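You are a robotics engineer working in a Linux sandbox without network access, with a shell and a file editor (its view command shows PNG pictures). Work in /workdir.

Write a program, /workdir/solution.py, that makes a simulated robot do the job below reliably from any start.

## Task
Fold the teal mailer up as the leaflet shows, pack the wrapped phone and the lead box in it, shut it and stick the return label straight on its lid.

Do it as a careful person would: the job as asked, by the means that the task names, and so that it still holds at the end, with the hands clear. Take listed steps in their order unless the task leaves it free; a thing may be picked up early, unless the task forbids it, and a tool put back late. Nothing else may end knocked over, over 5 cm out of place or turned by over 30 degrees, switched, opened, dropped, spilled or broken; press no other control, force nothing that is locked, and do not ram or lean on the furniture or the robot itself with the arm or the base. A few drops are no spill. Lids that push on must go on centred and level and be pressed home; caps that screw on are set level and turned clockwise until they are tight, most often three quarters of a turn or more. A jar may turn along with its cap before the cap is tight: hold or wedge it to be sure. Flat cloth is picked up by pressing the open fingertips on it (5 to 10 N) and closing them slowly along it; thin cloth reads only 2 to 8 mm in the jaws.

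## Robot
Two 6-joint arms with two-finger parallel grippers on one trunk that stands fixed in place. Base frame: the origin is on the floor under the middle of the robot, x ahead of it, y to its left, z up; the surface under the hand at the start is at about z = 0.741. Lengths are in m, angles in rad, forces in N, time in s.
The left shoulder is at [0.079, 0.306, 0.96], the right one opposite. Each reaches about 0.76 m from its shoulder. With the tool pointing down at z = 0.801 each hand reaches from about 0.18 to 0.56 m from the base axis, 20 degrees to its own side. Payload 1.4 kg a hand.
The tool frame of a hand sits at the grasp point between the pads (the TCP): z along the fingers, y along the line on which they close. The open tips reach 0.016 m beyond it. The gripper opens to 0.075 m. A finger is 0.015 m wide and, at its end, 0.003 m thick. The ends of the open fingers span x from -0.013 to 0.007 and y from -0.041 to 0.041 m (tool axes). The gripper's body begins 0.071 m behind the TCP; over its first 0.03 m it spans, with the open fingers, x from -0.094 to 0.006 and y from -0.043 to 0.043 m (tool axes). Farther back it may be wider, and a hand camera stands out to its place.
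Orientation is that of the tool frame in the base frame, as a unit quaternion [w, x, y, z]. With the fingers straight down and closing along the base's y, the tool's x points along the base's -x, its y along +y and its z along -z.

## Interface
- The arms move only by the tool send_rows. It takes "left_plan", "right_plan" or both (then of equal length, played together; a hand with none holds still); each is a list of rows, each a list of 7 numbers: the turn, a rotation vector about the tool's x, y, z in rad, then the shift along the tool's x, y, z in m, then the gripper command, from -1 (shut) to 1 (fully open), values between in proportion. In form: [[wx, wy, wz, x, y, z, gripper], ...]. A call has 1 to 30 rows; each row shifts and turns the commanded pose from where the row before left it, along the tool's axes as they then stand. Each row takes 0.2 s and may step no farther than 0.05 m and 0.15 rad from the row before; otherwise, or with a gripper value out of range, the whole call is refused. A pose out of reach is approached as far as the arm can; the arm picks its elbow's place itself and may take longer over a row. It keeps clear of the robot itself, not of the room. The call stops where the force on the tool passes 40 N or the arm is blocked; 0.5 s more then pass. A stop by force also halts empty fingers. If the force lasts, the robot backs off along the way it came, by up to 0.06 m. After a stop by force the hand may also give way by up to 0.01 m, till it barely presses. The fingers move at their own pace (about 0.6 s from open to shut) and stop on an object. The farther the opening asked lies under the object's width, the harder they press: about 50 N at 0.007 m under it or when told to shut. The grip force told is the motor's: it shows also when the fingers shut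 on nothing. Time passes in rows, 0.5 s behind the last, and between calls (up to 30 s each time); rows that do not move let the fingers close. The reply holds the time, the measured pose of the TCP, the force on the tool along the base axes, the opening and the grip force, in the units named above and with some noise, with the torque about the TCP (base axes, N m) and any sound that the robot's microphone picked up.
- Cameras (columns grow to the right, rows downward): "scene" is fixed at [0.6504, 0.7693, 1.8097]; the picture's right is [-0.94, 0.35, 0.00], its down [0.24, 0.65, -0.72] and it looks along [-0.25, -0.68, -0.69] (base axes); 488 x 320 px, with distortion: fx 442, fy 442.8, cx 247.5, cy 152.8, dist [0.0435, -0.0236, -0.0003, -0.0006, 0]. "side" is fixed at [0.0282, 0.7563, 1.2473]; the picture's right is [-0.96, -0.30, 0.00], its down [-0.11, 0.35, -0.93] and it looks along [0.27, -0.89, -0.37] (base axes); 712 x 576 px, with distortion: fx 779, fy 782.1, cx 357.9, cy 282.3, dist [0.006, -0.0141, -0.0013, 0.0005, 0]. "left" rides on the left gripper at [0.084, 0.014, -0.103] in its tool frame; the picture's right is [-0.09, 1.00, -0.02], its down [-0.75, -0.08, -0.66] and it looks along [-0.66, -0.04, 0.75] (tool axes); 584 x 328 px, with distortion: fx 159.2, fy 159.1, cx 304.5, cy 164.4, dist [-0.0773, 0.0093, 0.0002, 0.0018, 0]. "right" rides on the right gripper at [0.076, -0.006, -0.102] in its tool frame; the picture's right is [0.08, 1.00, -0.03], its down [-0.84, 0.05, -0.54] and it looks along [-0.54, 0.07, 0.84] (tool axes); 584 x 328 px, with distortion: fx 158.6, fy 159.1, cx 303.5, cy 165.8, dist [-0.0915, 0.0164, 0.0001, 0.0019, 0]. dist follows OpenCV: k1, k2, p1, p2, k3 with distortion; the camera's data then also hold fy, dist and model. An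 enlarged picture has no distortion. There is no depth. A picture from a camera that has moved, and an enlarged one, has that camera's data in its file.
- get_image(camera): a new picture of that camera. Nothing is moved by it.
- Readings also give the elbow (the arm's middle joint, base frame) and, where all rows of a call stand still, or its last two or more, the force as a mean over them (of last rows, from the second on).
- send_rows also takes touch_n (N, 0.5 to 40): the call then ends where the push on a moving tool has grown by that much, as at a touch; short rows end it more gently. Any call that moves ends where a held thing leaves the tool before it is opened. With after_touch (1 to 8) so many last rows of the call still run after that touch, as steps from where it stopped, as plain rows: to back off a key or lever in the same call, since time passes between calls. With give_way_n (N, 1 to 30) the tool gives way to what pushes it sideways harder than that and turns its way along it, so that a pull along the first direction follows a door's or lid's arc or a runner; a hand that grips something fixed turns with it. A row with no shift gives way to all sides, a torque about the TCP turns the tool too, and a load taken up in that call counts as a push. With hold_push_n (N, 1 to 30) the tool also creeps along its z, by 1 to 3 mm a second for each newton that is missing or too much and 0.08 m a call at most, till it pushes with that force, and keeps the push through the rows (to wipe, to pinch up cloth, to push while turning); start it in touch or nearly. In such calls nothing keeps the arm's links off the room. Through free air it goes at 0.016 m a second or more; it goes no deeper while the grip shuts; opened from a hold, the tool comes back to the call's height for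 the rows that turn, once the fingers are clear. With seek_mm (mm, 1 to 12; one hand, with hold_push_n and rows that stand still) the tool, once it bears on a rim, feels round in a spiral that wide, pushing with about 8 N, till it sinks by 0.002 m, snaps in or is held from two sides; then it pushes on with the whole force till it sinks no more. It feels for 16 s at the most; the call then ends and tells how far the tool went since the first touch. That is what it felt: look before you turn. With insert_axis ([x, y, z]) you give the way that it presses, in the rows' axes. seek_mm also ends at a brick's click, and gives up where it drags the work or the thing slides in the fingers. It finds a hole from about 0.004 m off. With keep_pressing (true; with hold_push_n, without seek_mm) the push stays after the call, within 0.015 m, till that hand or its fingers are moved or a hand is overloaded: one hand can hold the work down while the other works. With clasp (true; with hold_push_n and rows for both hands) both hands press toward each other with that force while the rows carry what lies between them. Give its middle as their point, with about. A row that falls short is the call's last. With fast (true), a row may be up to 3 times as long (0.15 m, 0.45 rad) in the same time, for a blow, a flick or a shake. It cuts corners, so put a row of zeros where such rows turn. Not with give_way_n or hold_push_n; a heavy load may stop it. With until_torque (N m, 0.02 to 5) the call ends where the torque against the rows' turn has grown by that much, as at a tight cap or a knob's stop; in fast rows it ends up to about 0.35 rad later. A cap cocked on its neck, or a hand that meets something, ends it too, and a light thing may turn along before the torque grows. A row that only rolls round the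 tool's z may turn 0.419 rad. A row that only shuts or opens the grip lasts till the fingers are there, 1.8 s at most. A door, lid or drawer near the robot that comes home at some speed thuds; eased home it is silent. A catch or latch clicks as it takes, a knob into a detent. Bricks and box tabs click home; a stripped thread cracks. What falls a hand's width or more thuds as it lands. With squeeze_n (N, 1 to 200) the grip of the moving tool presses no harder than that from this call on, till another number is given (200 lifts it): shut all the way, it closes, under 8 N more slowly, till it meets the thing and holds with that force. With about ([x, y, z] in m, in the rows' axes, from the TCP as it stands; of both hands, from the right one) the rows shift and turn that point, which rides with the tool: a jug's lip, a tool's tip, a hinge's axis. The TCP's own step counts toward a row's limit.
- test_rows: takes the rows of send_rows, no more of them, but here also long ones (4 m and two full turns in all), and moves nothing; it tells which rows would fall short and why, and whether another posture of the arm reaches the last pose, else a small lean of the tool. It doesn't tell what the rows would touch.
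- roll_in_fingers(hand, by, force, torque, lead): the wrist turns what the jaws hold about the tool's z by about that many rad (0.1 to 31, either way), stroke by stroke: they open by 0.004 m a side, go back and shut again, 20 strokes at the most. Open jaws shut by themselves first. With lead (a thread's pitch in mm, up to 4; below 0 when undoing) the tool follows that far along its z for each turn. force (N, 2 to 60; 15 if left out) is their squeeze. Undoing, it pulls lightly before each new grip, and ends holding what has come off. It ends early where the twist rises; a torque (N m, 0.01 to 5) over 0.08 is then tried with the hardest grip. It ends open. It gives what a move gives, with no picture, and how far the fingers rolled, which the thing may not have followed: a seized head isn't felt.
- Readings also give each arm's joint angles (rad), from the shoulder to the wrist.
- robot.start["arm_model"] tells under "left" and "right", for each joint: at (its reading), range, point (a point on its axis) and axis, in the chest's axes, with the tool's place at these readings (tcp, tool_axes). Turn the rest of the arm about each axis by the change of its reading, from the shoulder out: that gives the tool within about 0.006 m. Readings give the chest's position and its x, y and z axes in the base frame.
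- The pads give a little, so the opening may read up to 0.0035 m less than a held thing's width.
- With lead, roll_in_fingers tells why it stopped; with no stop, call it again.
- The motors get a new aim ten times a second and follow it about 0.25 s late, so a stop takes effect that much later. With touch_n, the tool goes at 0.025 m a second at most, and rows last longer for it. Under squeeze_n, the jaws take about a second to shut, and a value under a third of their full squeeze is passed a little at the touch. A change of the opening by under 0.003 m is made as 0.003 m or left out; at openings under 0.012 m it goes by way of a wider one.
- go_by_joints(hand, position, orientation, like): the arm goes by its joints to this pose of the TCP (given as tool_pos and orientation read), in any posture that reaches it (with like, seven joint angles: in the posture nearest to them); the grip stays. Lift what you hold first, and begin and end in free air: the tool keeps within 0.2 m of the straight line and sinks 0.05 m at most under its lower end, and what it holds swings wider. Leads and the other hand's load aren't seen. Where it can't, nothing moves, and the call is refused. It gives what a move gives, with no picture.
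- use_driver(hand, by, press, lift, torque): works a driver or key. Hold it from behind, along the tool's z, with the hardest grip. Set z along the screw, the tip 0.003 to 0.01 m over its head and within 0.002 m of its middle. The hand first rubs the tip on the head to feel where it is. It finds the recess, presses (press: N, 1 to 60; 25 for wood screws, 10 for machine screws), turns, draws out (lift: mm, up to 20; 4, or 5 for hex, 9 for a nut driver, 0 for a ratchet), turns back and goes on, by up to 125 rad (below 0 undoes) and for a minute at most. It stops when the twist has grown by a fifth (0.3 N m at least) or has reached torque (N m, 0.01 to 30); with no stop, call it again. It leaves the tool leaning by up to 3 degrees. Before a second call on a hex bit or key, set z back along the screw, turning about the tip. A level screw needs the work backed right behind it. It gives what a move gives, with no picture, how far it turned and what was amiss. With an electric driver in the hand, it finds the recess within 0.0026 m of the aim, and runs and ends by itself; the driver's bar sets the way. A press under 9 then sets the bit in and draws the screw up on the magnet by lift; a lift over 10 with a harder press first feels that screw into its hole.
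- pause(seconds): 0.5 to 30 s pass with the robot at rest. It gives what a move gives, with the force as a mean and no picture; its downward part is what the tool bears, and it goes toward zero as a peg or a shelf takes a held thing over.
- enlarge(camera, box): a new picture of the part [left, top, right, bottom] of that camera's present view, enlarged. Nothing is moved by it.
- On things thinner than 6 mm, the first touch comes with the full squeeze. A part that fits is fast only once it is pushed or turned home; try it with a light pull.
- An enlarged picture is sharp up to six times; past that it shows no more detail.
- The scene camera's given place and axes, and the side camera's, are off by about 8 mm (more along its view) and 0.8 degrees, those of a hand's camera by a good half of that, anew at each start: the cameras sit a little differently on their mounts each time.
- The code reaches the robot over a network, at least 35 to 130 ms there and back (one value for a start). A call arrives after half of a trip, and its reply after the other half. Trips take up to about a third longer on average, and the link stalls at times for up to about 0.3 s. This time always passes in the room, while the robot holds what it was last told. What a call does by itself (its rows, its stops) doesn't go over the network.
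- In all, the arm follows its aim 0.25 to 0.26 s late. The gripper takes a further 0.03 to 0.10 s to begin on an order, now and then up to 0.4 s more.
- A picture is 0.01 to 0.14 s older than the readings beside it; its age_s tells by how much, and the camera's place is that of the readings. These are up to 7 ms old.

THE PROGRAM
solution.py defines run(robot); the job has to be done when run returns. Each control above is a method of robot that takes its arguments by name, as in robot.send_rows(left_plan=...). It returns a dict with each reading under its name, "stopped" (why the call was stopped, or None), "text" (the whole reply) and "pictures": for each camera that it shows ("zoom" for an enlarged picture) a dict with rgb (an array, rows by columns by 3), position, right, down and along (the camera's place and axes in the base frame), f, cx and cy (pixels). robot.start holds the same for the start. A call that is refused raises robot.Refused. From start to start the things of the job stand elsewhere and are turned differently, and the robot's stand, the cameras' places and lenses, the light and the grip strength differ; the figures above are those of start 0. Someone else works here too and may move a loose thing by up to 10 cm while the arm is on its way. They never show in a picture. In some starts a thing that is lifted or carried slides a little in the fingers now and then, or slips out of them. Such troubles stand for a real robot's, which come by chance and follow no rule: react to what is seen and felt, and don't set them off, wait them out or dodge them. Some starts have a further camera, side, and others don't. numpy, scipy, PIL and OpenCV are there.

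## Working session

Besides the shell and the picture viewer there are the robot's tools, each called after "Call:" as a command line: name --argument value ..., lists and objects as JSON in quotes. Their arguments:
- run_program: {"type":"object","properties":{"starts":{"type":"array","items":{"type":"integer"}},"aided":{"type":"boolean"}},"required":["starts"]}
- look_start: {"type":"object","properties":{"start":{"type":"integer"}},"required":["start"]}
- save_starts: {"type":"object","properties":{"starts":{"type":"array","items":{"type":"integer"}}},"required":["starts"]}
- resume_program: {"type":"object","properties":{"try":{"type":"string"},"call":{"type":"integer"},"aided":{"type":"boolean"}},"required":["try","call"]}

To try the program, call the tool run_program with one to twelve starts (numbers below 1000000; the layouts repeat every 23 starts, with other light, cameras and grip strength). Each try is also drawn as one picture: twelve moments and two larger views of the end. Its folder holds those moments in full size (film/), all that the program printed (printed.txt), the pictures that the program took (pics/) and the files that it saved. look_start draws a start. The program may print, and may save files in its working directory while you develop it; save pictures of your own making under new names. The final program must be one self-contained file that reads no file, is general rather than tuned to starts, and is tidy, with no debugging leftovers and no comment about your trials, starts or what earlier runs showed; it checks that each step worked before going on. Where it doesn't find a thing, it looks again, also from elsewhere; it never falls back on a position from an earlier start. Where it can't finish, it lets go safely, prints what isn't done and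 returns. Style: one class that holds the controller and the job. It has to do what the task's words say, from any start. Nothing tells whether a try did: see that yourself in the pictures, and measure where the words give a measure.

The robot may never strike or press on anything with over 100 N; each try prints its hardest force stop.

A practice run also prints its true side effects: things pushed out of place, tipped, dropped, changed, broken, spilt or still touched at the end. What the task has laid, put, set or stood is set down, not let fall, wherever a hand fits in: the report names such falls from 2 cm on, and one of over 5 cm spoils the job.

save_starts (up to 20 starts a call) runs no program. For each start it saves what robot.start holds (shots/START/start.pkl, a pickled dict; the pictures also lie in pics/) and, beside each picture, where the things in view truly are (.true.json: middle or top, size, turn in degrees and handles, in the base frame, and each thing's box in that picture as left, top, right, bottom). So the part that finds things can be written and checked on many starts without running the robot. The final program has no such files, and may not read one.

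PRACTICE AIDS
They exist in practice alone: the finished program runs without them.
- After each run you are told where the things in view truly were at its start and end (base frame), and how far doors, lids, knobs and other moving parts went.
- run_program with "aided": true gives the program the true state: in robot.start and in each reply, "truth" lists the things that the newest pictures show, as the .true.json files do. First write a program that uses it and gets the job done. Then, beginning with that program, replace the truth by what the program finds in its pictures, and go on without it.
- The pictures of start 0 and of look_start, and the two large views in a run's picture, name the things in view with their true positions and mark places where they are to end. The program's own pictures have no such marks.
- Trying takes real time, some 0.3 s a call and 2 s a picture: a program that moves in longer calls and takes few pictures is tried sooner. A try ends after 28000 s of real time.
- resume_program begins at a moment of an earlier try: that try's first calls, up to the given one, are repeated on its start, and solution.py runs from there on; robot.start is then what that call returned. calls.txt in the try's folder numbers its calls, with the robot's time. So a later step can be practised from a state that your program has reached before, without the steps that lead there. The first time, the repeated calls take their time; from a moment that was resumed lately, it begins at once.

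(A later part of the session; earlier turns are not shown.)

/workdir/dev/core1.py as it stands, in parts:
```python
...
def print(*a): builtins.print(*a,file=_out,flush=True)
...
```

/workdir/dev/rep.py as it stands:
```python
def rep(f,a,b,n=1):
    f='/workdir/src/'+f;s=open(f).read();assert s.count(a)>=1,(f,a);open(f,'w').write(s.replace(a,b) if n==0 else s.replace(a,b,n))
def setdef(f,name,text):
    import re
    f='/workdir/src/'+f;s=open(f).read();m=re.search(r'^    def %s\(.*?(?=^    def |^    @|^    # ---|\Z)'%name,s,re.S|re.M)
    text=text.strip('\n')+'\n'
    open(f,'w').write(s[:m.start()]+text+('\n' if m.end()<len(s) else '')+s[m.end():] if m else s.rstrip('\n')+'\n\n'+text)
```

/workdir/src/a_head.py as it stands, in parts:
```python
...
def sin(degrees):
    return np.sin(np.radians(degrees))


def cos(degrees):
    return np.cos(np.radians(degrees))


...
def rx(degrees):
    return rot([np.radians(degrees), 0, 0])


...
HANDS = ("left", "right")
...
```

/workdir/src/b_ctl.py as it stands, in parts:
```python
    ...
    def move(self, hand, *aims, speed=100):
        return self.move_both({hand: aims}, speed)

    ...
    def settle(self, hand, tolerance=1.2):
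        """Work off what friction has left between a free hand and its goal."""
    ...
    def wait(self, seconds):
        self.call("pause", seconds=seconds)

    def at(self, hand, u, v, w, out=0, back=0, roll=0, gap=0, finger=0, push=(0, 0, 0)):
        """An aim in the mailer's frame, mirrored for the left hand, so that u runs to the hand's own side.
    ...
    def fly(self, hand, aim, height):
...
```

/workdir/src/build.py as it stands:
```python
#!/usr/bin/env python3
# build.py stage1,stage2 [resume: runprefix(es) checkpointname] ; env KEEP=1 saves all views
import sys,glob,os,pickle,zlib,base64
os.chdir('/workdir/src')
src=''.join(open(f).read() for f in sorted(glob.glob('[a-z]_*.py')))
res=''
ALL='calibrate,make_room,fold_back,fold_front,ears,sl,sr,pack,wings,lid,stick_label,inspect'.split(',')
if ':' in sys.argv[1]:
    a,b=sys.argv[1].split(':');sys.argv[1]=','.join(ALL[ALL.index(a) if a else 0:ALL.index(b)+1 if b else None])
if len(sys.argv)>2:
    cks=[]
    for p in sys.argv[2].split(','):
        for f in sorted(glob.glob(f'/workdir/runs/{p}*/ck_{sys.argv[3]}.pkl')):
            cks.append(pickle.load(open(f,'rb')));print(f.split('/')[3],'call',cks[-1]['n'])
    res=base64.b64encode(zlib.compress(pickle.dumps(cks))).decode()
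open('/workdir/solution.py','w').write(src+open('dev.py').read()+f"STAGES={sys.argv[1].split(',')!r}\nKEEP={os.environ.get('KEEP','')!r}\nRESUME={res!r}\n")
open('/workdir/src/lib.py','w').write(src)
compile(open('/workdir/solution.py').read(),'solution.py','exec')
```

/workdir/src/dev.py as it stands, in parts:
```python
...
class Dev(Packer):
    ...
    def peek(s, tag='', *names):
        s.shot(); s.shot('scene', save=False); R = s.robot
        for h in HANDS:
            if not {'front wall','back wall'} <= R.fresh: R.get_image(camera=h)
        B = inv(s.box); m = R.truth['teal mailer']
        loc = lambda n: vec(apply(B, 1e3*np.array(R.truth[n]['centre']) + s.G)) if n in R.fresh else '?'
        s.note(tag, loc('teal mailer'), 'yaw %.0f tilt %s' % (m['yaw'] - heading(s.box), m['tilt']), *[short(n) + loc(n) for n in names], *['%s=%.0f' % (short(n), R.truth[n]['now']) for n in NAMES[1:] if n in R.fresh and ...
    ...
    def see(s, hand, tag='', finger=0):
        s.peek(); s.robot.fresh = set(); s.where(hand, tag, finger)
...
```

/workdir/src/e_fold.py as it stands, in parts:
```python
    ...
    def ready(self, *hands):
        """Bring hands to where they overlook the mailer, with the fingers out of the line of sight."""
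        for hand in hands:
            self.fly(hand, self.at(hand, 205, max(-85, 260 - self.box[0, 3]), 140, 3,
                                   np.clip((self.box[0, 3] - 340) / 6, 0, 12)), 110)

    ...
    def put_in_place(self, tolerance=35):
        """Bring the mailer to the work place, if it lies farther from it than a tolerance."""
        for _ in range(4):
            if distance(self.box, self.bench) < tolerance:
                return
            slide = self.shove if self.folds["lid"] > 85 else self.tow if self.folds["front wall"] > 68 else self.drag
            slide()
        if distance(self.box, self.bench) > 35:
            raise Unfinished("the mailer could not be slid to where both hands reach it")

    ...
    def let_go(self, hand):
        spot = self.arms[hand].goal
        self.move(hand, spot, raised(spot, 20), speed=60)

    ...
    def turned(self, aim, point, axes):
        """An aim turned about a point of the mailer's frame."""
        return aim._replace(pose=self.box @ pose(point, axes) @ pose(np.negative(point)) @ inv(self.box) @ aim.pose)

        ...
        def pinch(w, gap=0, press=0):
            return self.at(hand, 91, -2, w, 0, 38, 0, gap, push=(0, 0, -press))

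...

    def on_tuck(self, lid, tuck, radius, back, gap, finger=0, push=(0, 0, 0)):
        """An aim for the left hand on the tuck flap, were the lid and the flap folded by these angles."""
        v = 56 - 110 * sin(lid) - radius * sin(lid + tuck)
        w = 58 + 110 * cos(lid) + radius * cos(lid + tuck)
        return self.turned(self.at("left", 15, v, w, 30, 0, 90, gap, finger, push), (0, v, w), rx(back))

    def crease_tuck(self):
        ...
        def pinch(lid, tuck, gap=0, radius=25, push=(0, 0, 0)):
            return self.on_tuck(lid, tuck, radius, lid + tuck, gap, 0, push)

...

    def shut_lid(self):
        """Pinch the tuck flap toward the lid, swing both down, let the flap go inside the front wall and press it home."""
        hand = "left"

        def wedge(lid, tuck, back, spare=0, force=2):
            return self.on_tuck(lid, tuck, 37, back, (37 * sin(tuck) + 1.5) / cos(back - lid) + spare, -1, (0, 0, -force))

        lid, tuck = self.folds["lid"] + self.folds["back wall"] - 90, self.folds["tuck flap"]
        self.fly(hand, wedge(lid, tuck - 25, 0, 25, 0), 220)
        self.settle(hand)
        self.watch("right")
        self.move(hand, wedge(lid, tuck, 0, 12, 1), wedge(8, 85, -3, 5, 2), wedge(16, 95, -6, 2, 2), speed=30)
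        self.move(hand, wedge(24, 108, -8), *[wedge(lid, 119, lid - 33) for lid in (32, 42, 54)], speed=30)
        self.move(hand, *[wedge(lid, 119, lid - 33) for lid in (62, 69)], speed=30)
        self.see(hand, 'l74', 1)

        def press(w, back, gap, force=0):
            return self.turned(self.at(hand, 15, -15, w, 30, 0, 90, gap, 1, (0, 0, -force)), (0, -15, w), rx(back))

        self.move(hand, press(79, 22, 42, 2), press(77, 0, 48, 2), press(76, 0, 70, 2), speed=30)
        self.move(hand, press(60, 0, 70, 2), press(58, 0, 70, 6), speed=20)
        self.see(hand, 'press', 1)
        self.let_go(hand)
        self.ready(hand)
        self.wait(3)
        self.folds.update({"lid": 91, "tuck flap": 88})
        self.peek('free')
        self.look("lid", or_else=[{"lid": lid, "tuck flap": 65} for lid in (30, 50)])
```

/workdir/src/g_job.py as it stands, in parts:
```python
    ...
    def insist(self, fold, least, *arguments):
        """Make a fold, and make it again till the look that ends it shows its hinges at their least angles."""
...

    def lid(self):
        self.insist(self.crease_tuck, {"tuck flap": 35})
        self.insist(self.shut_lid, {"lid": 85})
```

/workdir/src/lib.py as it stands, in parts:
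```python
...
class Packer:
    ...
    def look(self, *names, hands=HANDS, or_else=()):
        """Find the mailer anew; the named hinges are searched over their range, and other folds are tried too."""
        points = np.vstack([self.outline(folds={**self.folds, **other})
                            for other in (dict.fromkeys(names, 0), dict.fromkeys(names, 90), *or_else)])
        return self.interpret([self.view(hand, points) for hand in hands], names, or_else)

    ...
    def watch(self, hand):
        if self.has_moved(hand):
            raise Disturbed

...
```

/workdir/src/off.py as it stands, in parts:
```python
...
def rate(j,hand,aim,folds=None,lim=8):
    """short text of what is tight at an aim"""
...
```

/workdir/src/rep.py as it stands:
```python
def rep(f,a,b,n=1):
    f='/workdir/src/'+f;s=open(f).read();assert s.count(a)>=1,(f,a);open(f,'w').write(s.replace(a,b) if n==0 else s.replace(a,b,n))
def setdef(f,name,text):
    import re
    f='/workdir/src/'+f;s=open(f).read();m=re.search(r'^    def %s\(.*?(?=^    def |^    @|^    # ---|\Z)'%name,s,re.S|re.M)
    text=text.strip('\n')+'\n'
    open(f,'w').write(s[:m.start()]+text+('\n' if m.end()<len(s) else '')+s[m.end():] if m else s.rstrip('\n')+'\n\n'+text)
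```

```bash
cd /workdir; dev/S 096_start15 ears sl . 190 | head -70
```

```text
# 096_start15
[356] look 293 0.68 [436.  57.] -90.3 fw=86(87) bw=73(73)
[356] watch 2
[362] look 227 0.53 [436.  57.] -90.5 fw=86(87) bw=74(73)
[362] watch 2
[366] look 249 0.58 [435.  58.] -89.5 fw=88(89) bw=73(73)
[372]  (-0,-1,0) yaw 1 fw=89 bw=92 rbe=90
[372] drawn r (89.1,18.4,28.5) miss (0,-0,-1) F (-1,3,5) gap 1.6 
[385] look 591 0.69 [434.  60.] -89.8 fw=86 bw=84
[387] look 315 0.73 [435.  59.] -89.8 fw=86(87) bw=84(84)
[387] watch 1
[389] look 279 0.65 [434.  59.] -89.8 fw=86(87) bw=84(84)
[389] watch 1
[394] set 10.0 r (88.2,9.9,11.0) miss (-1,1,1) F (1,-1,1) gap 13.0 fw=87 bw=83 lfe=89 rfe=86 rbe=84
[397] look 276 0.64 [436.  62.] -90.2 fw=86(87) bw=84(83) rfe=81(88)
[404] set 11.4 r (88.0,8.7,11.8) miss (-1,-0,0) F (-1,1,-2) gap 12.5 fw=87 bw=80 lfe=89 rfe=86 rbe=85
[407] look 277 0.65 [435.  66.] -90.2 fw=87(88) bw=82(82) rfe=81(89)
[414] set 13.1 r (87.0,7.3,12.9) miss (-2,-2,-0) F (-0,1,-2) gap 12.6 fw=87 bw=79 lfe=89 rfe=86 rbe=86
[417] look 262 0.61 [436.  71.] -90.9 fw=91(92) bw=83(83) rfe=81(89)
[424] set 13.1 r (85.2,10.0,15.7) miss (-4,1,3) F (1,1,-2) gap 12.6 fw=87 bw=80 lfe=89 rfe=86 rbe=85
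[427] look 272 0.64 [437.  76.] -91.8 fw=88(90) bw=84(84)
[437]  (3,2,0) yaw -1 fw=92 lbe=90 low=90 lwt=74 liw=18 rfe=89
[437] bent l (44.2,-6.5,62.6) miss (-2,2,3) F (1,-0,4) gap 55.8 
[446]  (2,2,0) yaw -1 fw=91 lbe=90 low=90 lwt=73 liw=107 rfe=88
[446] down l (89.4,-8.8,13.8) miss (-2,-7,-4) F (-1,-1,17) gap 6.3 
[454]  (2,3,0) yaw -1 fw=91 lbe=90 low=90 lwt=73 liw=108 rfe=88
[454] down l (89.6,-11.5,12.4) miss (-1,-9,-6) F (0,-0,22) gap 6.0 
[462]  (2,3,0) yaw -1 fw=91 lbe=90 low=90 lwt=73 liw=108 rfe=88
[462] down l (90.9,-15.7,7.0) miss (-0,-14,-11) F (-1,1,24) gap 5.8 
[476] look 537 0.67 [440.  75.] -93.2 fw=86 bw=84 lwt=31(42) liw=72(64)
[478] look 284 0.70 [441.  74.] -93.3 fw=86(87) bw=84(84) lwt=31(42)
[478] watch 1
[480] look 230 0.57 [441.  74.] -93.3 fw=86(87) bw=84(84) lwt=31(42) liw=72(64)
[480] watch 1
[483] set 10.0 r (88.1,9.2,10.5) miss (-1,0,0) F (1,-2,1) gap 13.2 fw=87 bw=83 lwt=42 liw=64 rfe=86 rbe=84
[486] look 242 0.59 [442.  75.] -94.1 fw=86(87) bw=83(83) lwt=31(42) liw=72(64)
[493] set 11.7 r (89.0,7.6,13.4) miss (-0,-1,2) F (-3,2,-2) gap 12.6 fw=87 bw=79 lwt=42 liw=64 rfe=86 rbe=84
[496] look 235 0.58 [443.  76.] -94.0 fw=91(92) bw=86(86) lwt=31(42) liw=72(64) rfe=81(90)
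[502] set 10.9 r (91.0,9.6,11.0) miss (2,1,0) F (-1,-0,-2) gap 12.6 fw=87 bw=82 lwt=42 liw=64 rfe=86 rbe=82
[505] look 230 0.56 [445.  73.] -93.8 fw=86(87) bw=83(83) lwt=31(42) liw=72(64) rfe=81(91) rbe=83(91)
[512] set 12.5 r (88.5,10.2,13.3) miss (-1,1,1) F (0,0,-2) gap 12.6 fw=87 bw=82 lwt=42 liw=64 rfe=86 rbe=83
[515] look 241 0.60 [448.  73.] -94.2 fw=91(92) bw=87(88) lwt=31(41) liw=72(64) rfe=81(90)
[522] set 11.3 r (88.6,10.6,11.6) miss (-0,2,0) F (2,-2,1) gap 12.6 fw=87 bw=83 lwt=41 liw=64 rfe=86 rbe=83
[525] look 235 0.58 [451.  75.] -95.5 fw=87(88) bw=85(85) lwt=31(41) liw=72(64)
[531]  (0,-1,0) yaw 0 fw=92 low=73 lwt=22 liw=94
[531] bent l (51.6,-6.9,57.6) miss (6,1,-2) F (2,1,3) gap 56.0 
[553] look 510 0.64 [458.  71.] -96.6 fw=86 bw=83 lwt=31(14)
[555] look 256 0.63 [460.  71.] -97.0 fw=85(87) bw=83(84)
[555] watch 2
[557] look 217 0.53 [460.  71.] -97.0 fw=85(87) bw=84(84) lwt=31(14)
[557] watch 2
[562] set 10.0 r (90.5,7.5,8.4) miss (1,-2,-2) F (3,-2,2) gap 13.4 fw=87 bw=80 lwt=14 liw=72 rfe=86 rbe=82
[565] look 240 0.59 [461.  72.] -96.8 fw=88(89) bw=84(84) lwt=31(14) rfe=81(89)
[572] set 10.8 r (89.2,10.1,11.2) miss (0,1,0) F (-0,-0,-2) gap 12.6 fw=87 bw=81 lwt=14 liw=72 rfe=86 rbe=82
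[575] look 234 0.57 [465.  74.] -97.7 fw=85(87) bw=81(80) lwt=31(14) rfe=81(89)
[582] set 13.3 r (88.6,10.8,14.4) miss (-0,2,1) F (-3,2,-2) gap 13.5 fw=87 bw=78 lwt=14 liw=72 rfe=86 rbe=83
[585] look 223 0.55 [470.  79.] -96.6 fw=86(87) bw=89(88) lwt=31(14)
[591]  (3,-2,0) yaw 1 fw=87 low=71 lwt=25 liw=90
[591] bent l (50.4,-7.8,57.5) miss (5,-0,-2) F (1,3,1) gap 55.3 
[603] astray left False [ -1.2  -3.8 -15.5]
[614] look 528 0.66 [468.  73.] -98.2 fw=86 bw=85 lwt=31(2)
[616] look 263 0.67 [476.  57.] -98.0 fw=86(87) bw=84(83) low=50(61) lwt=31(12) liw=72(92)
[616] watch 17
[616] DISTURBED
[625] look 492 0.62 [477.  59.] -98.0 fw=85 bw=84 lwt=31(7)
[625] FAILED Unfinished('the left outer wall would not stay folded') [('sl', 1786), ('insist', 1751)]
```

```bash
cd /workdir; dev/T <<'E'
F=dict(fw=89,bw=90,lfe=90,rfe=90,lbe=90,rbe=90,low=90,lwt=90,liw=90,row=90,rwt=90,riw=90,lW=90,rW=90,tf=54,l=2)
for X,Y,yaw in [(428,70,-90),(428,108,-90),(455,88,-90),(437,117,-100),(433,80,-82),(460,125,-90),(410,60,-90)]:
    j=dry('096_start6','wings',X,Y,yaw,**F)
    print(X,Y,yaw)
    for (u,v,w,out,back,roll) in [(165,85,60,55,0,0),(12,80,18,60,0,0),(12,64,18,60,0,0),(30,64,25,60,0,0),(30,64,35,70,0,0),(12,64,35,70,0,0),(12,64,35,75,0,0)]:
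        print('   ',(u,v,w,out,back,roll),rate(j,'right',j.at('right',u,v,w,out,back,roll)))
E
```

```text
428 70 -90
    (165, 85, 60, 55, 0, 0) 
    (12, 80, 18, 60, 0, 0) table25
    (12, 64, 18, 60, 0, 0) table25 f/bw2 f/l2 f/rbe3 f/rW3 f/row2 b/bw3 b/l2 b/rbe3 b/rW3 b/row2 b/rwt7 b/riw6
    (30, 64, 25, 60, 0, 0) f/bw2 f/l2 f/rbe3 f/rW3 f/row2 b/l4 b/rW4
    (30, 64, 35, 70, 0, 0) table26 f/bw2 f/l2 f/rbe3 f/rW3 f/row2
    (12, 64, 35, 70, 0, 0) table26 f/bw2 f/l2 f/rbe3 f/rW3 f/row2 b/bw8 b/l3 b/rW4 b/row5
    (12, 64, 35, 75, 0, 0) table18 f/bw2 f/l2 f/rbe3 f/rW3 f/row2 b/bw8 b/l4 b/rbe8 b/rW4 b/row5
428 108 -90
    (165, 85, 60, 55, 0, 0) 
    (12, 80, 18, 60, 0, 0) table25
    (12, 64, 18, 60, 0, 0) table25 f/bw2 f/l2 f/rbe3 f/rW3 f/row2 b/bw3 b/l2 b/rbe3 b/rW3 b/row2 b/rwt7 b/riw6
    (30, 64, 25, 60, 0, 0) f/bw2 f/l2 f/rbe3 f/rW3 f/row2 b/l4 b/rW4
    (30, 64, 35, 70, 0, 0) table26 f/bw2 f/l2 f/rbe3 f/rW3 f/row2
    (12, 64, 35, 70, 0, 0) table26 f/bw2 f/l2 f/rbe3 f/rW3 f/row2 b/bw8 b/l3 b/rW4 b/row5
    (12, 64, 35, 75, 0, 0) table18 f/bw2 f/l2 f/rbe3 f/rW3 f/row2 b/bw8 b/l4 b/rbe8 b/rW4 b/row5
455 88 -90
    (165, 85, 60, 55, 0, 0) 
    (12, 80, 18, 60, 0, 0) table25
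    (12, 64, 18, 60, 0, 0) table25 f/bw2 f/l2 f/rbe3 f/rW3 f/row2 b/bw3 b/l2 b/rbe3 b/rW3 b/row2 b/rwt7 b/riw6
    (30, 64, 25, 60, 0, 0) f/bw2 f/l2 f/rbe3 f/rW3 f/row2 b/l4 b/rW4
    (30, 64, 35, 70, 0, 0) table26 f/bw2 f/l2 f/rbe3 f/rW3 f/row2
    (12, 64, 35, 70, 0, 0) table26 f/bw2 f/l2 f/rbe3 f/rW3 f/row2 b/bw8 b/l3 b/rW4 b/row5
    (12, 64, 35, 75, 0, 0) table18 f/bw2 f/l2 f/rbe3 f/rW3 f/row2 b/bw8 b/l4 b/rbe8 b/rW4 b/row5
437 117 -100
    (165, 85, 60, 55, 0, 0) 
    (12, 80, 18, 60, 0, 0) table25
    (12, 64, 18, 60, 0, 0) table25 f/bw2 f/l2 f/rbe3 f/rW3 f/row2 b/bw3 b/l2 b/rbe3 b/rW3 b/row2 b/rwt7 b/riw6
    (30, 64, 25, 60, 0, 0) f/bw2 f/l2 f/rbe3 f/rW3 f/row2 b/l4 b/rW4
    (30, 64, 35, 70, 0, 0) table26 f/bw2 f/l2 f/rbe3 f/rW3 f/row2
    (12, 64, 35, 70, 0, 0) table26 f/bw2 f/l2 f/rbe3 f/rW3 f/row2 b/bw8 b/l3 b/rW4 b/row5
    (12, 64, 35, 75, 0, 0) table18 f/bw2 f/l2 f/rbe3 f/rW3 f/row2 b/bw8 b/l4 b/rbe8 b/rW4 b/row5
433 80 -82
    (165, 85, 60, 55, 0, 0) REACH10
    (12, 80, 18, 60, 0, 0) table25
    (12, 64, 18, 60, 0, 0) table25 f/bw2 f/l2 f/rbe3 f/rW3 f/row2 b/bw3 b/l2 b/rbe3 b/rW3 b/row2 b/rwt7 b/riw6
    (30, 64, 25, 60, 0, 0) f/bw2 f/l2 f/rbe3 f/rW3 f/row2 b/l4 b/rW4
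    (30, 64, 35, 70, 0, 0) table26 f/bw2 f/l2 f/rbe3 f/rW3 f/row2
    (12, 64, 35, 70, 0, 0) table26 f/bw2 f/l2 f/rbe3 f/rW3 f/row2 b/bw8 b/l3 b/rW4 b/row5
    (12, 64, 35, 75, 0, 0) table18 f/bw2 f/l2 f/rbe3 f/rW3 f/row2 b/bw8 b/l4 b/rbe8 b/rW4 b/row5
460 125 -90
    (165, 85, 60, 55, 0, 0) 
    (12, 80, 18, 60, 0, 0) table25
    (12, 64, 18, 60, 0, 0) table25 f/bw2 f/l2 f/rbe3 f/rW3 f/row2 b/bw3 b/l2 b/rbe3 b/rW3 b/row2 b/rwt7 b/riw6
    (30, 64, 25, 60, 0, 0) f/bw2 f/l2 f/rbe3 f/rW3 f/row2 b/l4 b/rW4
    (30, 64, 35, 70, 0, 0) table26 f/bw2 f/l2 f/rbe3 f/rW3 f/row2
    (12, 64, 35, 70, 0, 0) table26 f/bw2 f/l2 f/rbe3 f/rW3 f/row2 b/bw8 b/l3 b/rW4 b/row5
    (12, 64, 35, 75, 0, 0) table18 f/bw2 f/l2 f/rbe3 f/rW3 f/row2 b/bw8 b/l4 b/rbe8 b/rW4 b/row5
410 60 -90
    (165, 85, 60, 55, 0, 0) 
    (12, 80, 18, 60, 0, 0) table25
    (12, 64, 18, 60, 0, 0) table25 f/bw2 f/l2 f/rbe3 f/rW3 f/row2 b/bw3 b/l2 b/rbe3 b/rW3 b/row2 b/rwt7 b/riw6
    (30, 64, 25, 60, 0, 0) f/bw2 f/l2 f/rbe3 f/rW3 f/row2 b/l4 b/rW4
    (30, 64, 35, 70, 0, 0) table26 f/bw2 f/l2 f/rbe3 f/rW3 f/row2
    (12, 64, 35, 70, 0, 0) table26 f/bw2 f/l2 f/rbe3 f/rW3 f/row2 b/bw8 b/l3 b/rW4 b/row5
    (12, 64, 35, 75, 0, 0) table18 f/bw2 f/l2 f/rbe3 f/rW3 f/row2 b/bw8 b/l4 b/rbe8 b/rW4 b/row5
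```

```bash
cd /workdir/src; python3 - <<'E'
from rep import *
rep('e_fold.py','''    def on_tuck(self, lid, tuck, radius, back, gap, finger=0, push=(0, 0, 0)):''','''    def on_tuck(self, u, lid, tuck, radius, back, gap, finger, push):''')
rep('e_fold.py','''self.at("left", 15, v, w, 30, 0, 90, gap, finger, push)''','''self.at("left", u, v, w, 30, 0, 90, gap, finger, push)''')
rep('e_fold.py','''self.on_tuck(lid, tuck, radius, lid + tuck, gap, 0, push)''','''self.on_tuck(15, lid, tuck, radius, lid + tuck, gap, 0, push)''')
setdef('e_fold.py','shut_lid','''
    def shut_lid(self):
        """Pinch the tuck flap toward the lid, swing both down, let the flap go inside the front wall and press it home.

        The right fingers lie behind the back wall meanwhile, so that the mailer cannot slide out of the pinch.
        """
        hand = "left"

        def wedge(lid, tuck, slant, spare=0, force=1.5):
            back = min(lid - slant, 40)
            return self.on_tuck(-22, lid, tuck, 37, back, (37 * sin(tuck) + 1.5) / cos(back - lid) + spare, -1,
                                (0, force * sin(lid), -force * cos(lid)))

        def press(w, back, gap, force):
            return self.turned(self.at(hand, -22, -15, w, 30, 0, 90, gap, 1, (0, 0, -force)), (0, -15, w), rx(back))

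        behind = [self.at("right", *point) for point in ((175, 50, 90, 45), (150, 80, 40, 58), (20, 76, 22, 60))]
        start, tuck = self.folds["lid"] + self.folds["back wall"] - 90, self.folds["tuck flap"]
        lids = np.minimum(start + np.array([8, 16, 24, 32]), 50)
        self.fly(hand, wedge(start, tuck - 25, 0, 25, 0), 220)
        self.settle(hand)
        self.watch("right")
        self.move("right", *behind)
        self.move("right", self.at("right", 20, 63, 22, 60), speed=30)
        self.settle("right")
        self.see("right", 'stop')
        self.move(hand, wedge(start, tuck, 0, 12, 1), wedge(lids[0], 85, 11, 5, 2), wedge(lids[1], 95, 22, 2, 2), speed=30)
        self.see(hand, 'l16', -1)
        self.move(hand, wedge(lids[2], 108, 32, 0, 2), wedge(lids[3], 119, 33), speed=30)
        self.see(hand, 'l32', -1)
        self.move(hand, *[wedge(lid, 119, 33) for lid in np.linspace(lids[3], 54, 3)[1:]], speed=30)
        self.see(hand, 'l54', -1)
        self.move(hand, *[wedge(lid, 119, 33) for lid in (63, 72)], speed=30)
        self.see(hand, 'l72', -1)
        self.move(hand, press(79, 22, 42, 2), press(77, 0, 48, 2), press(76, 0, 70, 2), speed=30)
        self.move(hand, press(60, 0, 70, 2), press(58, 0, 70, 6), speed=20)
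        self.see(hand, 'press', 1)
        self.move("right", *behind[::-1])
        self.let_go(hand)
        self.ready(*HANDS)
        self.wait(3)
        self.folds.update({"lid": 91, "tuck flap": 88})
        self.peek('free')
        self.look("lid", or_else=[{"lid": lid, "tuck flap": tuck} for lid, tuck in product((35, 55), (45, 75))])
        if self.folds["lid"] < 70:
            self.look("lid", "tuck flap")
''')
rep('e_fold.py','''        """Bring the mailer to the work place, if it lies farther from it than a tolerance."""
''','''        """Bring the mailer to the work place, if it lies farther from it than a tolerance and can be taken hold of."""
        if 20 < self.folds["lid"] <= 85:
            return
''')
rep('g_job.py','''    def lid(self):
        self.insist(self.crease_tuck, {"tuck flap": 35})
''','''    def tuck(self):
        self.insist(self.crease_tuck, {"tuck flap": 35})

    def lid(self):
''')
rep('build.py','wings,lid','wings,tuck,lid')
E
./build.py tuck:lid 096_start6,096_start18 wings
cd /workdir; dev/T <<'E'
for X,Y,yaw,l,tf in [(428,70,-90,2,54),(455,115,-98,2,54),(433,80,-82,55,46),(420,108,-95,55,46)]:
    F=dict(fw=89,bw=90,lfe=90,rfe=90,lbe=90,rbe=90,low=90,lwt=90,liw=90,row=90,rwt=90,riw=90,lW=90,rW=90,tf=tf,l=l)
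    j=dry('096_start6','wings',X,Y,yaw,**F);j.watch=lambda h:0;j.lim=-50
    print(X,Y,yaw,l);j.ready(*HANDS);j.shut_lid()
E
```

```text
096_start6 call 569
096_start18 call 622
428 70 -90 2
  r [20 76 22] table29 
  r [20 76 22] table29 
455 115 -98 2
  l [-22  55 220] REACH4 
  l [-22  55 200] REACH2 
  r [20 76 22] table29 
  r [20 76 22] table29 
433 80 -82 55
  r [150  80  40] REACH1 
  r [20 76 22] table29 
  r [20 76 22] table29 
  r [150  80  40] REACH1 
420 108 -95 55
  r [20 76 22] table29 
  r [20 76 22] table29 
```

Call:
resume_program --try "096_start6" --call 569 --aided true

```text
start 6: the program ran to its end; ended at 984 s after 61 calls; force stops 0; side effects: none; picture: runs/097_start6/film.png
truly, at the start (base frame, m): teal mailer middle [0.282, -0.002, 0.741], turned -67.0 degrees; wrapped phone middle [0.457, 0.21, 0.749], turned -155.0 degrees; teal mailer inside top [0.285, -0.001, 0.742], turned -67.0 degrees; lead box middle [0.293, 0.234, 0.75], turned -77.0 degrees; return label middle [0.497, -0.329, 0.815], turned -93.0 degrees; teal mailer right wall top middle [0.34, -0.142, 0.741], turned to -0.0 degrees (shut 90.0, open 0.0); teal mailer right outer wall middle [0.328, -0.113, 0.741], turned to -0.0 degrees (shut 90.0, open 0.0); teal mailer right inner wall middle [0.352, -0.17, 0.741], turned to -0.0 degrees (shut 90.0, open 0.0); teal mailer right front ear middle [0.249, -0.139, 0.741], turned to -0.0 degrees (shut 90.0, open 0.0); teal mailer left back ear middle [0.315, 0.134, 0.741], turned to 0.0 degrees (shut 90.0, open 0.0); teal mailer right back ear middle [0.402, -0.074, 0.741], turned to -0.0 degrees (shut 90.0, open 0.0); teal mailer left wall top middle [0.223, 0.137, 0.741], turned to 0.0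 degrees (shut 90.0, open 0.0); teal mailer left outer wall middle [0.235, 0.108, 0.741], turned to 0.0 degrees (shut 90.0, open 0.0); teal mailer left inner wall middle [0.211, 0.166, 0.741], turned to 0.0 degrees (shut 90.0, open 0.0); teal mailer left lid wing middle [0.398, 0.16, 0.741], turned to -0.0 degrees (shut 90.0, open 0.0); teal mailer front wall middle [0.204, -0.035, 0.741], turned to 0.0 degrees (shut 90.0, open 0.0)
truly, at the end (base frame, m): teal mailer middle [0.439, 0.089, 0.741], turned -92.0 degrees; wrapped phone middle [0.44, 0.096, 0.75], turned -92.0 degrees; teal mailer inside top [0.443, 0.088, 0.742], turned -92.0 degrees; lead box middle [0.437, 0.091, 0.769], turned 88.0 degrees; return label middle [0.497, -0.329, 0.815], turned -93.0 degrees; teal mailer right wall top middle [0.435, 0.0, 0.799], turned to 88.4 degrees (shut 90.0, open 0.0); teal mailer left wall top middle [0.442, 0.177, 0.799], turned to 89.8 degrees (shut 90.0, open 0.0); teal mailer left front ear middle [0.411, 0.178, 0.768], turned to 89.5 degrees (shut 90.0, open 0.0); teal mailer right front ear middle [0.403, 0.001, 0.768], turned to 89.5 degrees (shut 90.0, open 0.0); teal mailer right outer wall middle [0.435, -0.002, 0.77], turned to 89.6 degrees (shut 90.0, open 0.0); teal mailer left outer wall middle [0.442, 0.179, 0.77], turned to 89.6 degrees (shut 90.0, open 0.0); teal mailer right lid wing middle [0.434, 0.006, 0.775], turned to 90.3 degrees (shut 90.0, open 0.0); teal mailer left lid wing middle [0.441, 0.171, 0.775], turned to 89.4 degrees (shut 90.0, open 0.0); teal mailer right inner wall middle [0.435, 0.002, 0.77], turned to 91.7 degrees (shut 90.0, open 0.0); teal mailer left inner wall middle [0.442, 0.175, 0.77], turned to 90.2 degrees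 (shut 90.0, open 0.0); teal mailer right back ear middle [0.466, -0.001, 0.767], turned to 89.5 degrees (shut 90.0, open 0.0)
truly, parts that move: teal mailer right wall top turns from 90 (shut) to 0 (open) degrees: -0 at the start, -0 to 100.7 on the way, 88.4 at the end; teal mailer right outer wall turns from 90 (shut) to 0 (open) degrees: -0 at the start, -0.1 to 90.4 on the way, 89.6 at the end; teal mailer right inner wall turns from 90 (shut) to 0 (open) degrees: -0 at the start, -0 to 106.9 on the way, 91.7 at the end; teal mailer right front ear turns from 90 (shut) to 0 (open) degrees: -0 at the start, -21.1 to 147.3 on the way, 89.5 at the end; teal mailer left back ear turns from 90 (shut) to 0 (open) degrees: 0 at the start, -21.3 to 148.2 on the way, 89.5 at the end; teal mailer right back ear turns from 90 (shut) to 0 (open) degrees: -0 at the start, -9.6 to 147.5 on the way, 89.5 at the end; teal mailer left wall top turns from 90 (shut) to 0 (open) degrees: 0 at the start, 0 to 100.5 on the way, 89.8 at the end; teal mailer left outer wall turns from 90 (shut) to 0 (open) degrees: 0 at the start, 0 to 90.3 on the way, 89.6 at the end
```

```bash
cd /workdir; dev/L 40 4 380
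```

```text
# 097_start6
[573 t905 c1] look 281 0.65 [447.  89.] -89.7 err [0. 1.] 0.3 tilt 0 fw=88 bw=90(91)
[573 t905 c1] watch 0
[581 t917 c1]  (3,-1,0) yaw -0 tilt 0 bw=88 l=-9 tf=98
[581 t917 c1] 100 l (12.2,59.6,163.2) miss (-3,2,-2) rot 4 F (1,-0,10) gap 1.4
[587 t927 c2] look 567 0.66 [446.  88.] -90.7 err [2. 1.] 0.3 tilt 0 fw=88 bw=90 l=3 tf=54
[588 t929 c2] == checkpoint tuck call 588
[594 t938 c3] look 312 0.72 [445.  88.] -90.4 err [1. 1.] 0.6 tilt 0 fw=88 bw=90(90)
[594 t938 c3] watch 1
[600 t946 c3]  (1,-3,-1) yaw -0 tilt 0 fw=89 bw=90
[600 t946 c3] stop r (20.1,63.0,22.6) miss (0,0,1) rot 0 F (-1,3,-2) gap 0.0
[603 t950 c3]  (1,-3,-1) yaw -0 tilt 0 fw=89 bw=91 l=23 tf=101
[603 t950 c3] l16 l (-21.9,-14.6,146.7) miss (0,-1,-1) rot 1 F (1,-0,4) gap 44.3
[606 t952 c3]  (1,-5,-1) yaw -0 tilt 0 fw=89 bw=91 l=26 tf=132
[606 t952 c3] l32 l (-23.9,-16.8,114.6) miss (-2,6,-0) rot 1 F (-1,5,2) gap 40.7
[609 t955 c3]  (1,-5,-1) yaw -0 tilt 0 fw=89 bw=91 l=35 tf=136
[609 t955 c3] l54 l (-23.5,-22.6,94.6) miss (-1,14,10) rot 3 F (0,3,2) gap 40.3
[612 t957 c3]  (1,-6,-1) yaw -0 tilt 0 fw=89 bw=91 l=48 tf=135
[612 t957 c3] l72 l (-23.9,-25.9,71.2) miss (-2,15,17) rot 4 F (2,1,4) gap 40.3
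[616 t963 c3]  (1,-10,-1) yaw -1 tilt 0 fw=89 bw=91 l=91 tf=89
[616 t963 c3] press l (-22.8,-6.3,60.6) miss (-1,9,1) rot 2 F (1,1,8) gap 70.2
[627 t980 c3] free (-0,-10,0) yaw -1 tilt 0
[629 t980 c5] look 537 0.61 [437.  89.] -92.3 err [0. 1.] -0.3 tilt 0 fw=88 bw=90 l=92
[630 t984 c5] == checkpoint lid call 630
```

```bash
cd /workdir/src; python3 - <<'E'
from rep import *
rep('e_fold.py','''spare=0, force=1.5):''','''spare=0, force=2):''')
rep('e_fold.py','''(0, force * sin(lid), -force * cos(lid)))''','''(0, 0.2 * force * sin(lid) ** 2, -force))''')
rep('e_fold.py','''wedge(lids[0], 85, 11, 5, 2), wedge(lids[1], 95, 22, 2, 2)''','''wedge(lids[0], 85, 11, 5), wedge(lids[1], 95, 22, 2)''')
rep('e_fold.py','''wedge(lids[2], 108, 32, 0, 2)''','''wedge(lids[2], 108, 32)''')
rep('e_fold.py','''self.at("right", 20, 63, 22, 60)''','''self.at("right", 20, 64, 22, 60)''')
rep('e_fold.py','''for lid in (63, 72)''','''for lid in (62, 69)''')
E
./build.py tuck:lid 096_start6,096_start18 wings
```

```text
096_start6 call 569
096_start18 call 622
```

Call:
resume_program --try "096_start6" --call 569 --aided true

```text
start 6: the program ran to its end; ended at 1147 s after 196 calls; force stops 0; side effects: none; picture: runs/098_start6/film.png
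truly, at the start (base frame, m): teal mailer middle [0.282, -0.002, 0.741], turned -67.0 degrees; wrapped phone middle [0.457, 0.21, 0.749], turned -155.0 degrees; teal mailer inside top [0.285, -0.001, 0.742], turned -67.0 degrees; lead box middle [0.293, 0.234, 0.75], turned -77.0 degrees; return label middle [0.497, -0.329, 0.815], turned -93.0 degrees; teal mailer right wall top middle [0.34, -0.142, 0.741], turned to -0.0 degrees (shut 90.0, open 0.0); teal mailer right outer wall middle [0.328, -0.113, 0.741], turned to -0.0 degrees (shut 90.0, open 0.0); teal mailer right inner wall middle [0.352, -0.17, 0.741], turned to -0.0 degrees (shut 90.0, open 0.0); teal mailer right front ear middle [0.249, -0.139, 0.741], turned to -0.0 degrees (shut 90.0, open 0.0); teal mailer left back ear middle [0.315, 0.134, 0.741], turned to 0.0 degrees (shut 90.0, open 0.0); teal mailer right back ear middle [0.402, -0.074, 0.741], turned to -0.0 degrees (shut 90.0, open 0.0); teal mailer left wall top middle [0.223, 0.137, 0.741], turned to 0.0 degrees (shut 90.0, open 0.0); teal mailer left outer wall middle [0.235, 0.108, 0.741], turned to 0.0 degrees (shut 90.0, open 0.0); teal mailer left inner wall middle [0.211, 0.166, 0.741], turned to 0.0 degrees (shut 90.0, open 0.0); teal mailer left lid wing middle [0.398, 0.16, 0.741], turned to -0.0 degrees (shut 90.0, open 0.0); teal mailer front wall middle [0.204, -0.035, 0.741], turned to 0.0 degrees (shut 90.0, open 0.0)
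truly, at the end (base frame, m): teal mailer middle [0.468, 0.094, 0.74], turned -94.0 degrees; wrapped phone middle [0.469, 0.102, 0.75], turned -89.0 degrees; teal mailer inside top [0.472, 0.094, 0.741], turned -94.0 degrees; lead box middle [0.467, 0.097, 0.769], turned 91.0 degrees; return label middle [0.497, -0.329, 0.815], turned -93.0 degrees; teal mailer right lid wing middle [0.458, 0.012, 0.811], turned to 90.2 degrees (shut 90.0, open 0.0); teal mailer left lid wing middle [0.468, 0.177, 0.811], turned to 89.3 degrees (shut 90.0, open 0.0); teal mailer right wall top middle [0.462, 0.006, 0.799], turned to 88.2 degrees (shut 90.0, open 0.0); teal mailer left wall top middle [0.473, 0.183, 0.799], turned to 89.7 degrees (shut 90.0, open 0.0); teal mailer right front ear middle [0.431, 0.008, 0.768], turned to 89.5 degrees (shut 90.0, open 0.0); teal mailer right outer wall middle [0.462, 0.004, 0.77], turned to 89.6 degrees (shut 90.0, open 0.0); teal mailer left outer wall middle [0.473, 0.185, 0.77], turned to 89.6 degrees (shut 90.0, open 0.0); teal mailer right inner wall middle [0.462, 0.008, 0.77], turned to 91.6 degrees (shut 90.0, open 0.0); teal mailer left inner wall middle [0.473, 0.18, 0.77], turned to 90.1 degrees (shut 90.0, open 0.0); teal mailer tuck flap middle [0.405, 0.098, 0.853], turned to 44.4 degrees (shut 90.0, open 0.0); teal mailer lid middle [0.476, 0.094, 0.828], turned to 55.7 degrees (shut 90.0, open 0.0)
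truly, parts that move: teal mailer right wall top turns from 90 (shut) to 0 (open) degrees: -0 at the start, -0 to 88.4 on the way, 88.2 at the end; teal mailer right outer wall turns from 90 (shut) to 0 (open) degrees: -0 at the start, -0 to 89.6 on the way, 89.6 at the end; teal mailer right inner wall turns from 90 (shut) to 0 (open) degrees: -0 at the start, -0 to 91.8 on the way, 91.6 at the end; teal mailer right front ear turns from 90 (shut) to 0 (open) degrees: -0 at the start, -0 to 89.5 on the way, 89.5 at the end; teal mailer left back ear turns from 90 (shut) to 0 (open) degrees: 0 at the start, 0 to 89.5 on the way, 89.5 at the end; teal mailer right back ear turns from 90 (shut) to 0 (open) degrees: -0 at the start, -0 to -0 on the way, -0 at the end; teal mailer left wall top turns from 90 (shut) to 0 (open) degrees: 0 at the start, 0 to 89.9 on the way, 89.7 at the end; teal mailer left outer wall turns from 90 (shut) to 0 (open) degrees: 0 at the start, 0 to 89.6 on the way, 89.6 at the end
```

```bash
cd /workdir; dev/L 19 4 380
```

```text
# 098_start6
[725 t1100 c12] look 170 0.52 [462.  93.] -92.3 err [-0.  1.] -0.3 tilt 0 fw=88(91) bw=90 tf=56(48)
[725 t1100 c12] watch 1
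[733 t1111 c12]  (-1,-5,-1) yaw -2 tilt 0 fw=91 bw=91 tf=48
[733 t1111 c12] stop r (22.2,62.7,19.0) miss (2,-1,-3) rot 0 F (1,-2,-1) gap 0.0
[736 t1114 c12]  (-1,-2,-1) yaw -1 tilt 0 fw=91 bw=90 l=66 tf=70
[736 t1114 c12] l16 l (-17.8,-66.5,85.6) miss (4,-16,-14) rot 4 F (1,-4,-0) gap 44.3
[739 t1116 c12]  (-1,-0,-1) yaw -1 tilt 0 fw=91 bw=89 l=71 tf=80
[739 t1116 c12] l32 l (-18.8,-57.3,80.2) miss (3,-21,-14) rot 5 F (1,-6,-0) gap 41.4
[742 t1117 c13]  (0,1,-1) yaw -2 tilt 0 fw=91 bw=89 l=76 tf=77
[742 t1117 c13] l54 l (-18.4,-57.2,72.8) miss (3,-19,-14) rot 5 F (-1,1,-0) gap 41.4
[745 t1119 c13]  (0,2,-1) yaw -2 tilt 0 fw=91 bw=91 l=84 tf=78
[745 t1119 c13] l72 l (-18.9,-61.2,49.0) miss (3,-19,-13) rot 4 F (-0,-0,3) gap 41.0
[749 t1125 c13]  (0,2,-1) yaw -2 tilt 0 fw=91 bw=91 l=88 tf=46
[749 t1125 c13] press l (-19.1,-16.6,63.1) miss (3,-1,5) rot 1 F (2,-3,11) gap 69.5
[760 t1142 c13] free (0,2,-1) yaw -2 tilt 0 l=56 tf=44
[762 t1142 c14] look 387 0.59 [465.  94.] -93.6 err [-0.  1.] 0.4 tilt 0 fw=88 bw=90 l=58(56)
[764 t1142 c15] look 428 0.65 [466.  94.] -93.9 err [0. 1.] 0.1 tilt 0 fw=88 bw=90 l=57(56) tf=53(44)
[764 t1142 c15] FAILED Unfinished('the lid would not stay folded') [('lid', 1835), ('insist', 1770)]
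[765 t1147 c15] == checkpoint fail call 765
```

```bash
cd /workdir; dev/S 098_start6 "" fail . 170 | head -42; dev/M 098 4 380 601 604 607 610 613 617 628 
```

```text
# 098_start6
[573] look 280 0.65 [447.  89.] -89.7 fw=88 bw=90(91)
[573] watch 0
[579]  (3,9,0) yaw -0 fw=89 bw=89 tf=94
[579] 100 l (12.3,59.8,164.3) miss (-3,2,-0) F (1,0,11) gap 1.4 
[585] look 577 0.67 [455.  88.] -90.4 fw=88(89) bw=90 l=3(1) tf=51(52)
[593] look 314 0.73 [455.  88.] -90.2 fw=88(89) bw=90(91)
[593] watch 1
[601]  (-1,-5,-1) yaw -3 fw=89 bw=91
[601] stop r (21.5,62.6,18.6) miss (1,-1,-3) F (-1,3,-2) gap 0.0 
[604]  (-1,-5,-1) yaw -3 fw=89 bw=91 l=31 tf=95
[604] l16 l (-20.8,-24.4,143.7) miss (1,-10,-4) F (2,-4,3) gap 43.2 
[607]  (-1,-1,-1) yaw -1 fw=89 bw=91 l=55 tf=98
[607] l32 l (-19.6,-43.9,105.3) miss (2,-20,-11) F (-1,2,2) gap 40.3 
[610]  (-1,-1,-1) yaw -1 fw=89 bw=91 l=73 tf=86
[610] l54 l (-18.3,-57.5,72.7) miss (3,-19,-15) F (-1,2,0) gap 40.3 
[613]  (-2,1,0) yaw -1 fw=91 bw=91 l=84 tf=83
[613] l72 l (-18.2,-59.3,48.7) miss (3,-17,-13) F (1,-3,6) gap 40.3 
[617]  (-2,1,-1) yaw -1 fw=91 bw=91 l=88
[617] press l (-19.5,-15.1,63.4) miss (2,-0,5) F (2,-2,12) gap 70.2 
[628] free (-2,1,-1) yaw -1 fw=91 l=55 tf=46
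[630] look 393 0.59 [456.  91.] -91.1 fw=88(91) bw=90 l=58(55)
[632] look 451 0.68 [456.  91.] -91.1 fw=88(91) bw=90 l=57(55) tf=50(46)
[637] look 161 0.49 [456.  90.] -90.9 fw=88(91) bw=90
[637] watch 1
[645]  (-2,-4,-1) yaw -2 fw=91 bw=91
[645] stop r (20.3,65.5,22.2) miss (0,1,0) F (-1,3,-3) gap 0.0 
[648]  (-1,1,-1) yaw -1 fw=91 bw=90 l=65 tf=72
[648] l16 l (-18.7,-64.9,85.7) miss (3,-15,-14) F (1,-4,1) gap 43.6 
[651]  (-1,1,-1) yaw -1 fw=91 bw=90 l=71 tf=79
[651] l32 l (-18.7,-56.3,79.8) miss (3,-20,-14) F (1,-6,0) gap 40.7 
[654]  (-1,1,-1) yaw -1 fw=91 bw=90 l=76 tf=78
[654] l54 l (-17.7,-56.9,72.8) miss (4,-19,-15) F (-2,2,0) gap 40.7 
[657]  (-1,2,-1) yaw -1 fw=91 bw=91 l=85 tf=78
[657] l72 l (-17.7,-60.2,47.4) miss (4,-18,-14) F (1,-2,5) gap 40.7 
[661]  (-1,2,-1) yaw -1 fw=91 bw=91 l=88 tf=44
[661] press l (-17.6,-15.4,63.3) miss (4,-0,5) F (3,-2,14) gap 69.5 
[672] free (-1,2,-1) yaw -1 l=56 tf=45
[674] look 338 0.51 [460.  93.] -91.4 fw=88 bw=90 l=58(56)
[676] look 407 0.61 [460.  93.] -91.7 fw=88 bw=90 l=56(56) tf=54(45)
[682] look 171 0.51 [459.  92.] -91.4 fw=88(91) bw=90 tf=54(46)
[682] watch 2
```

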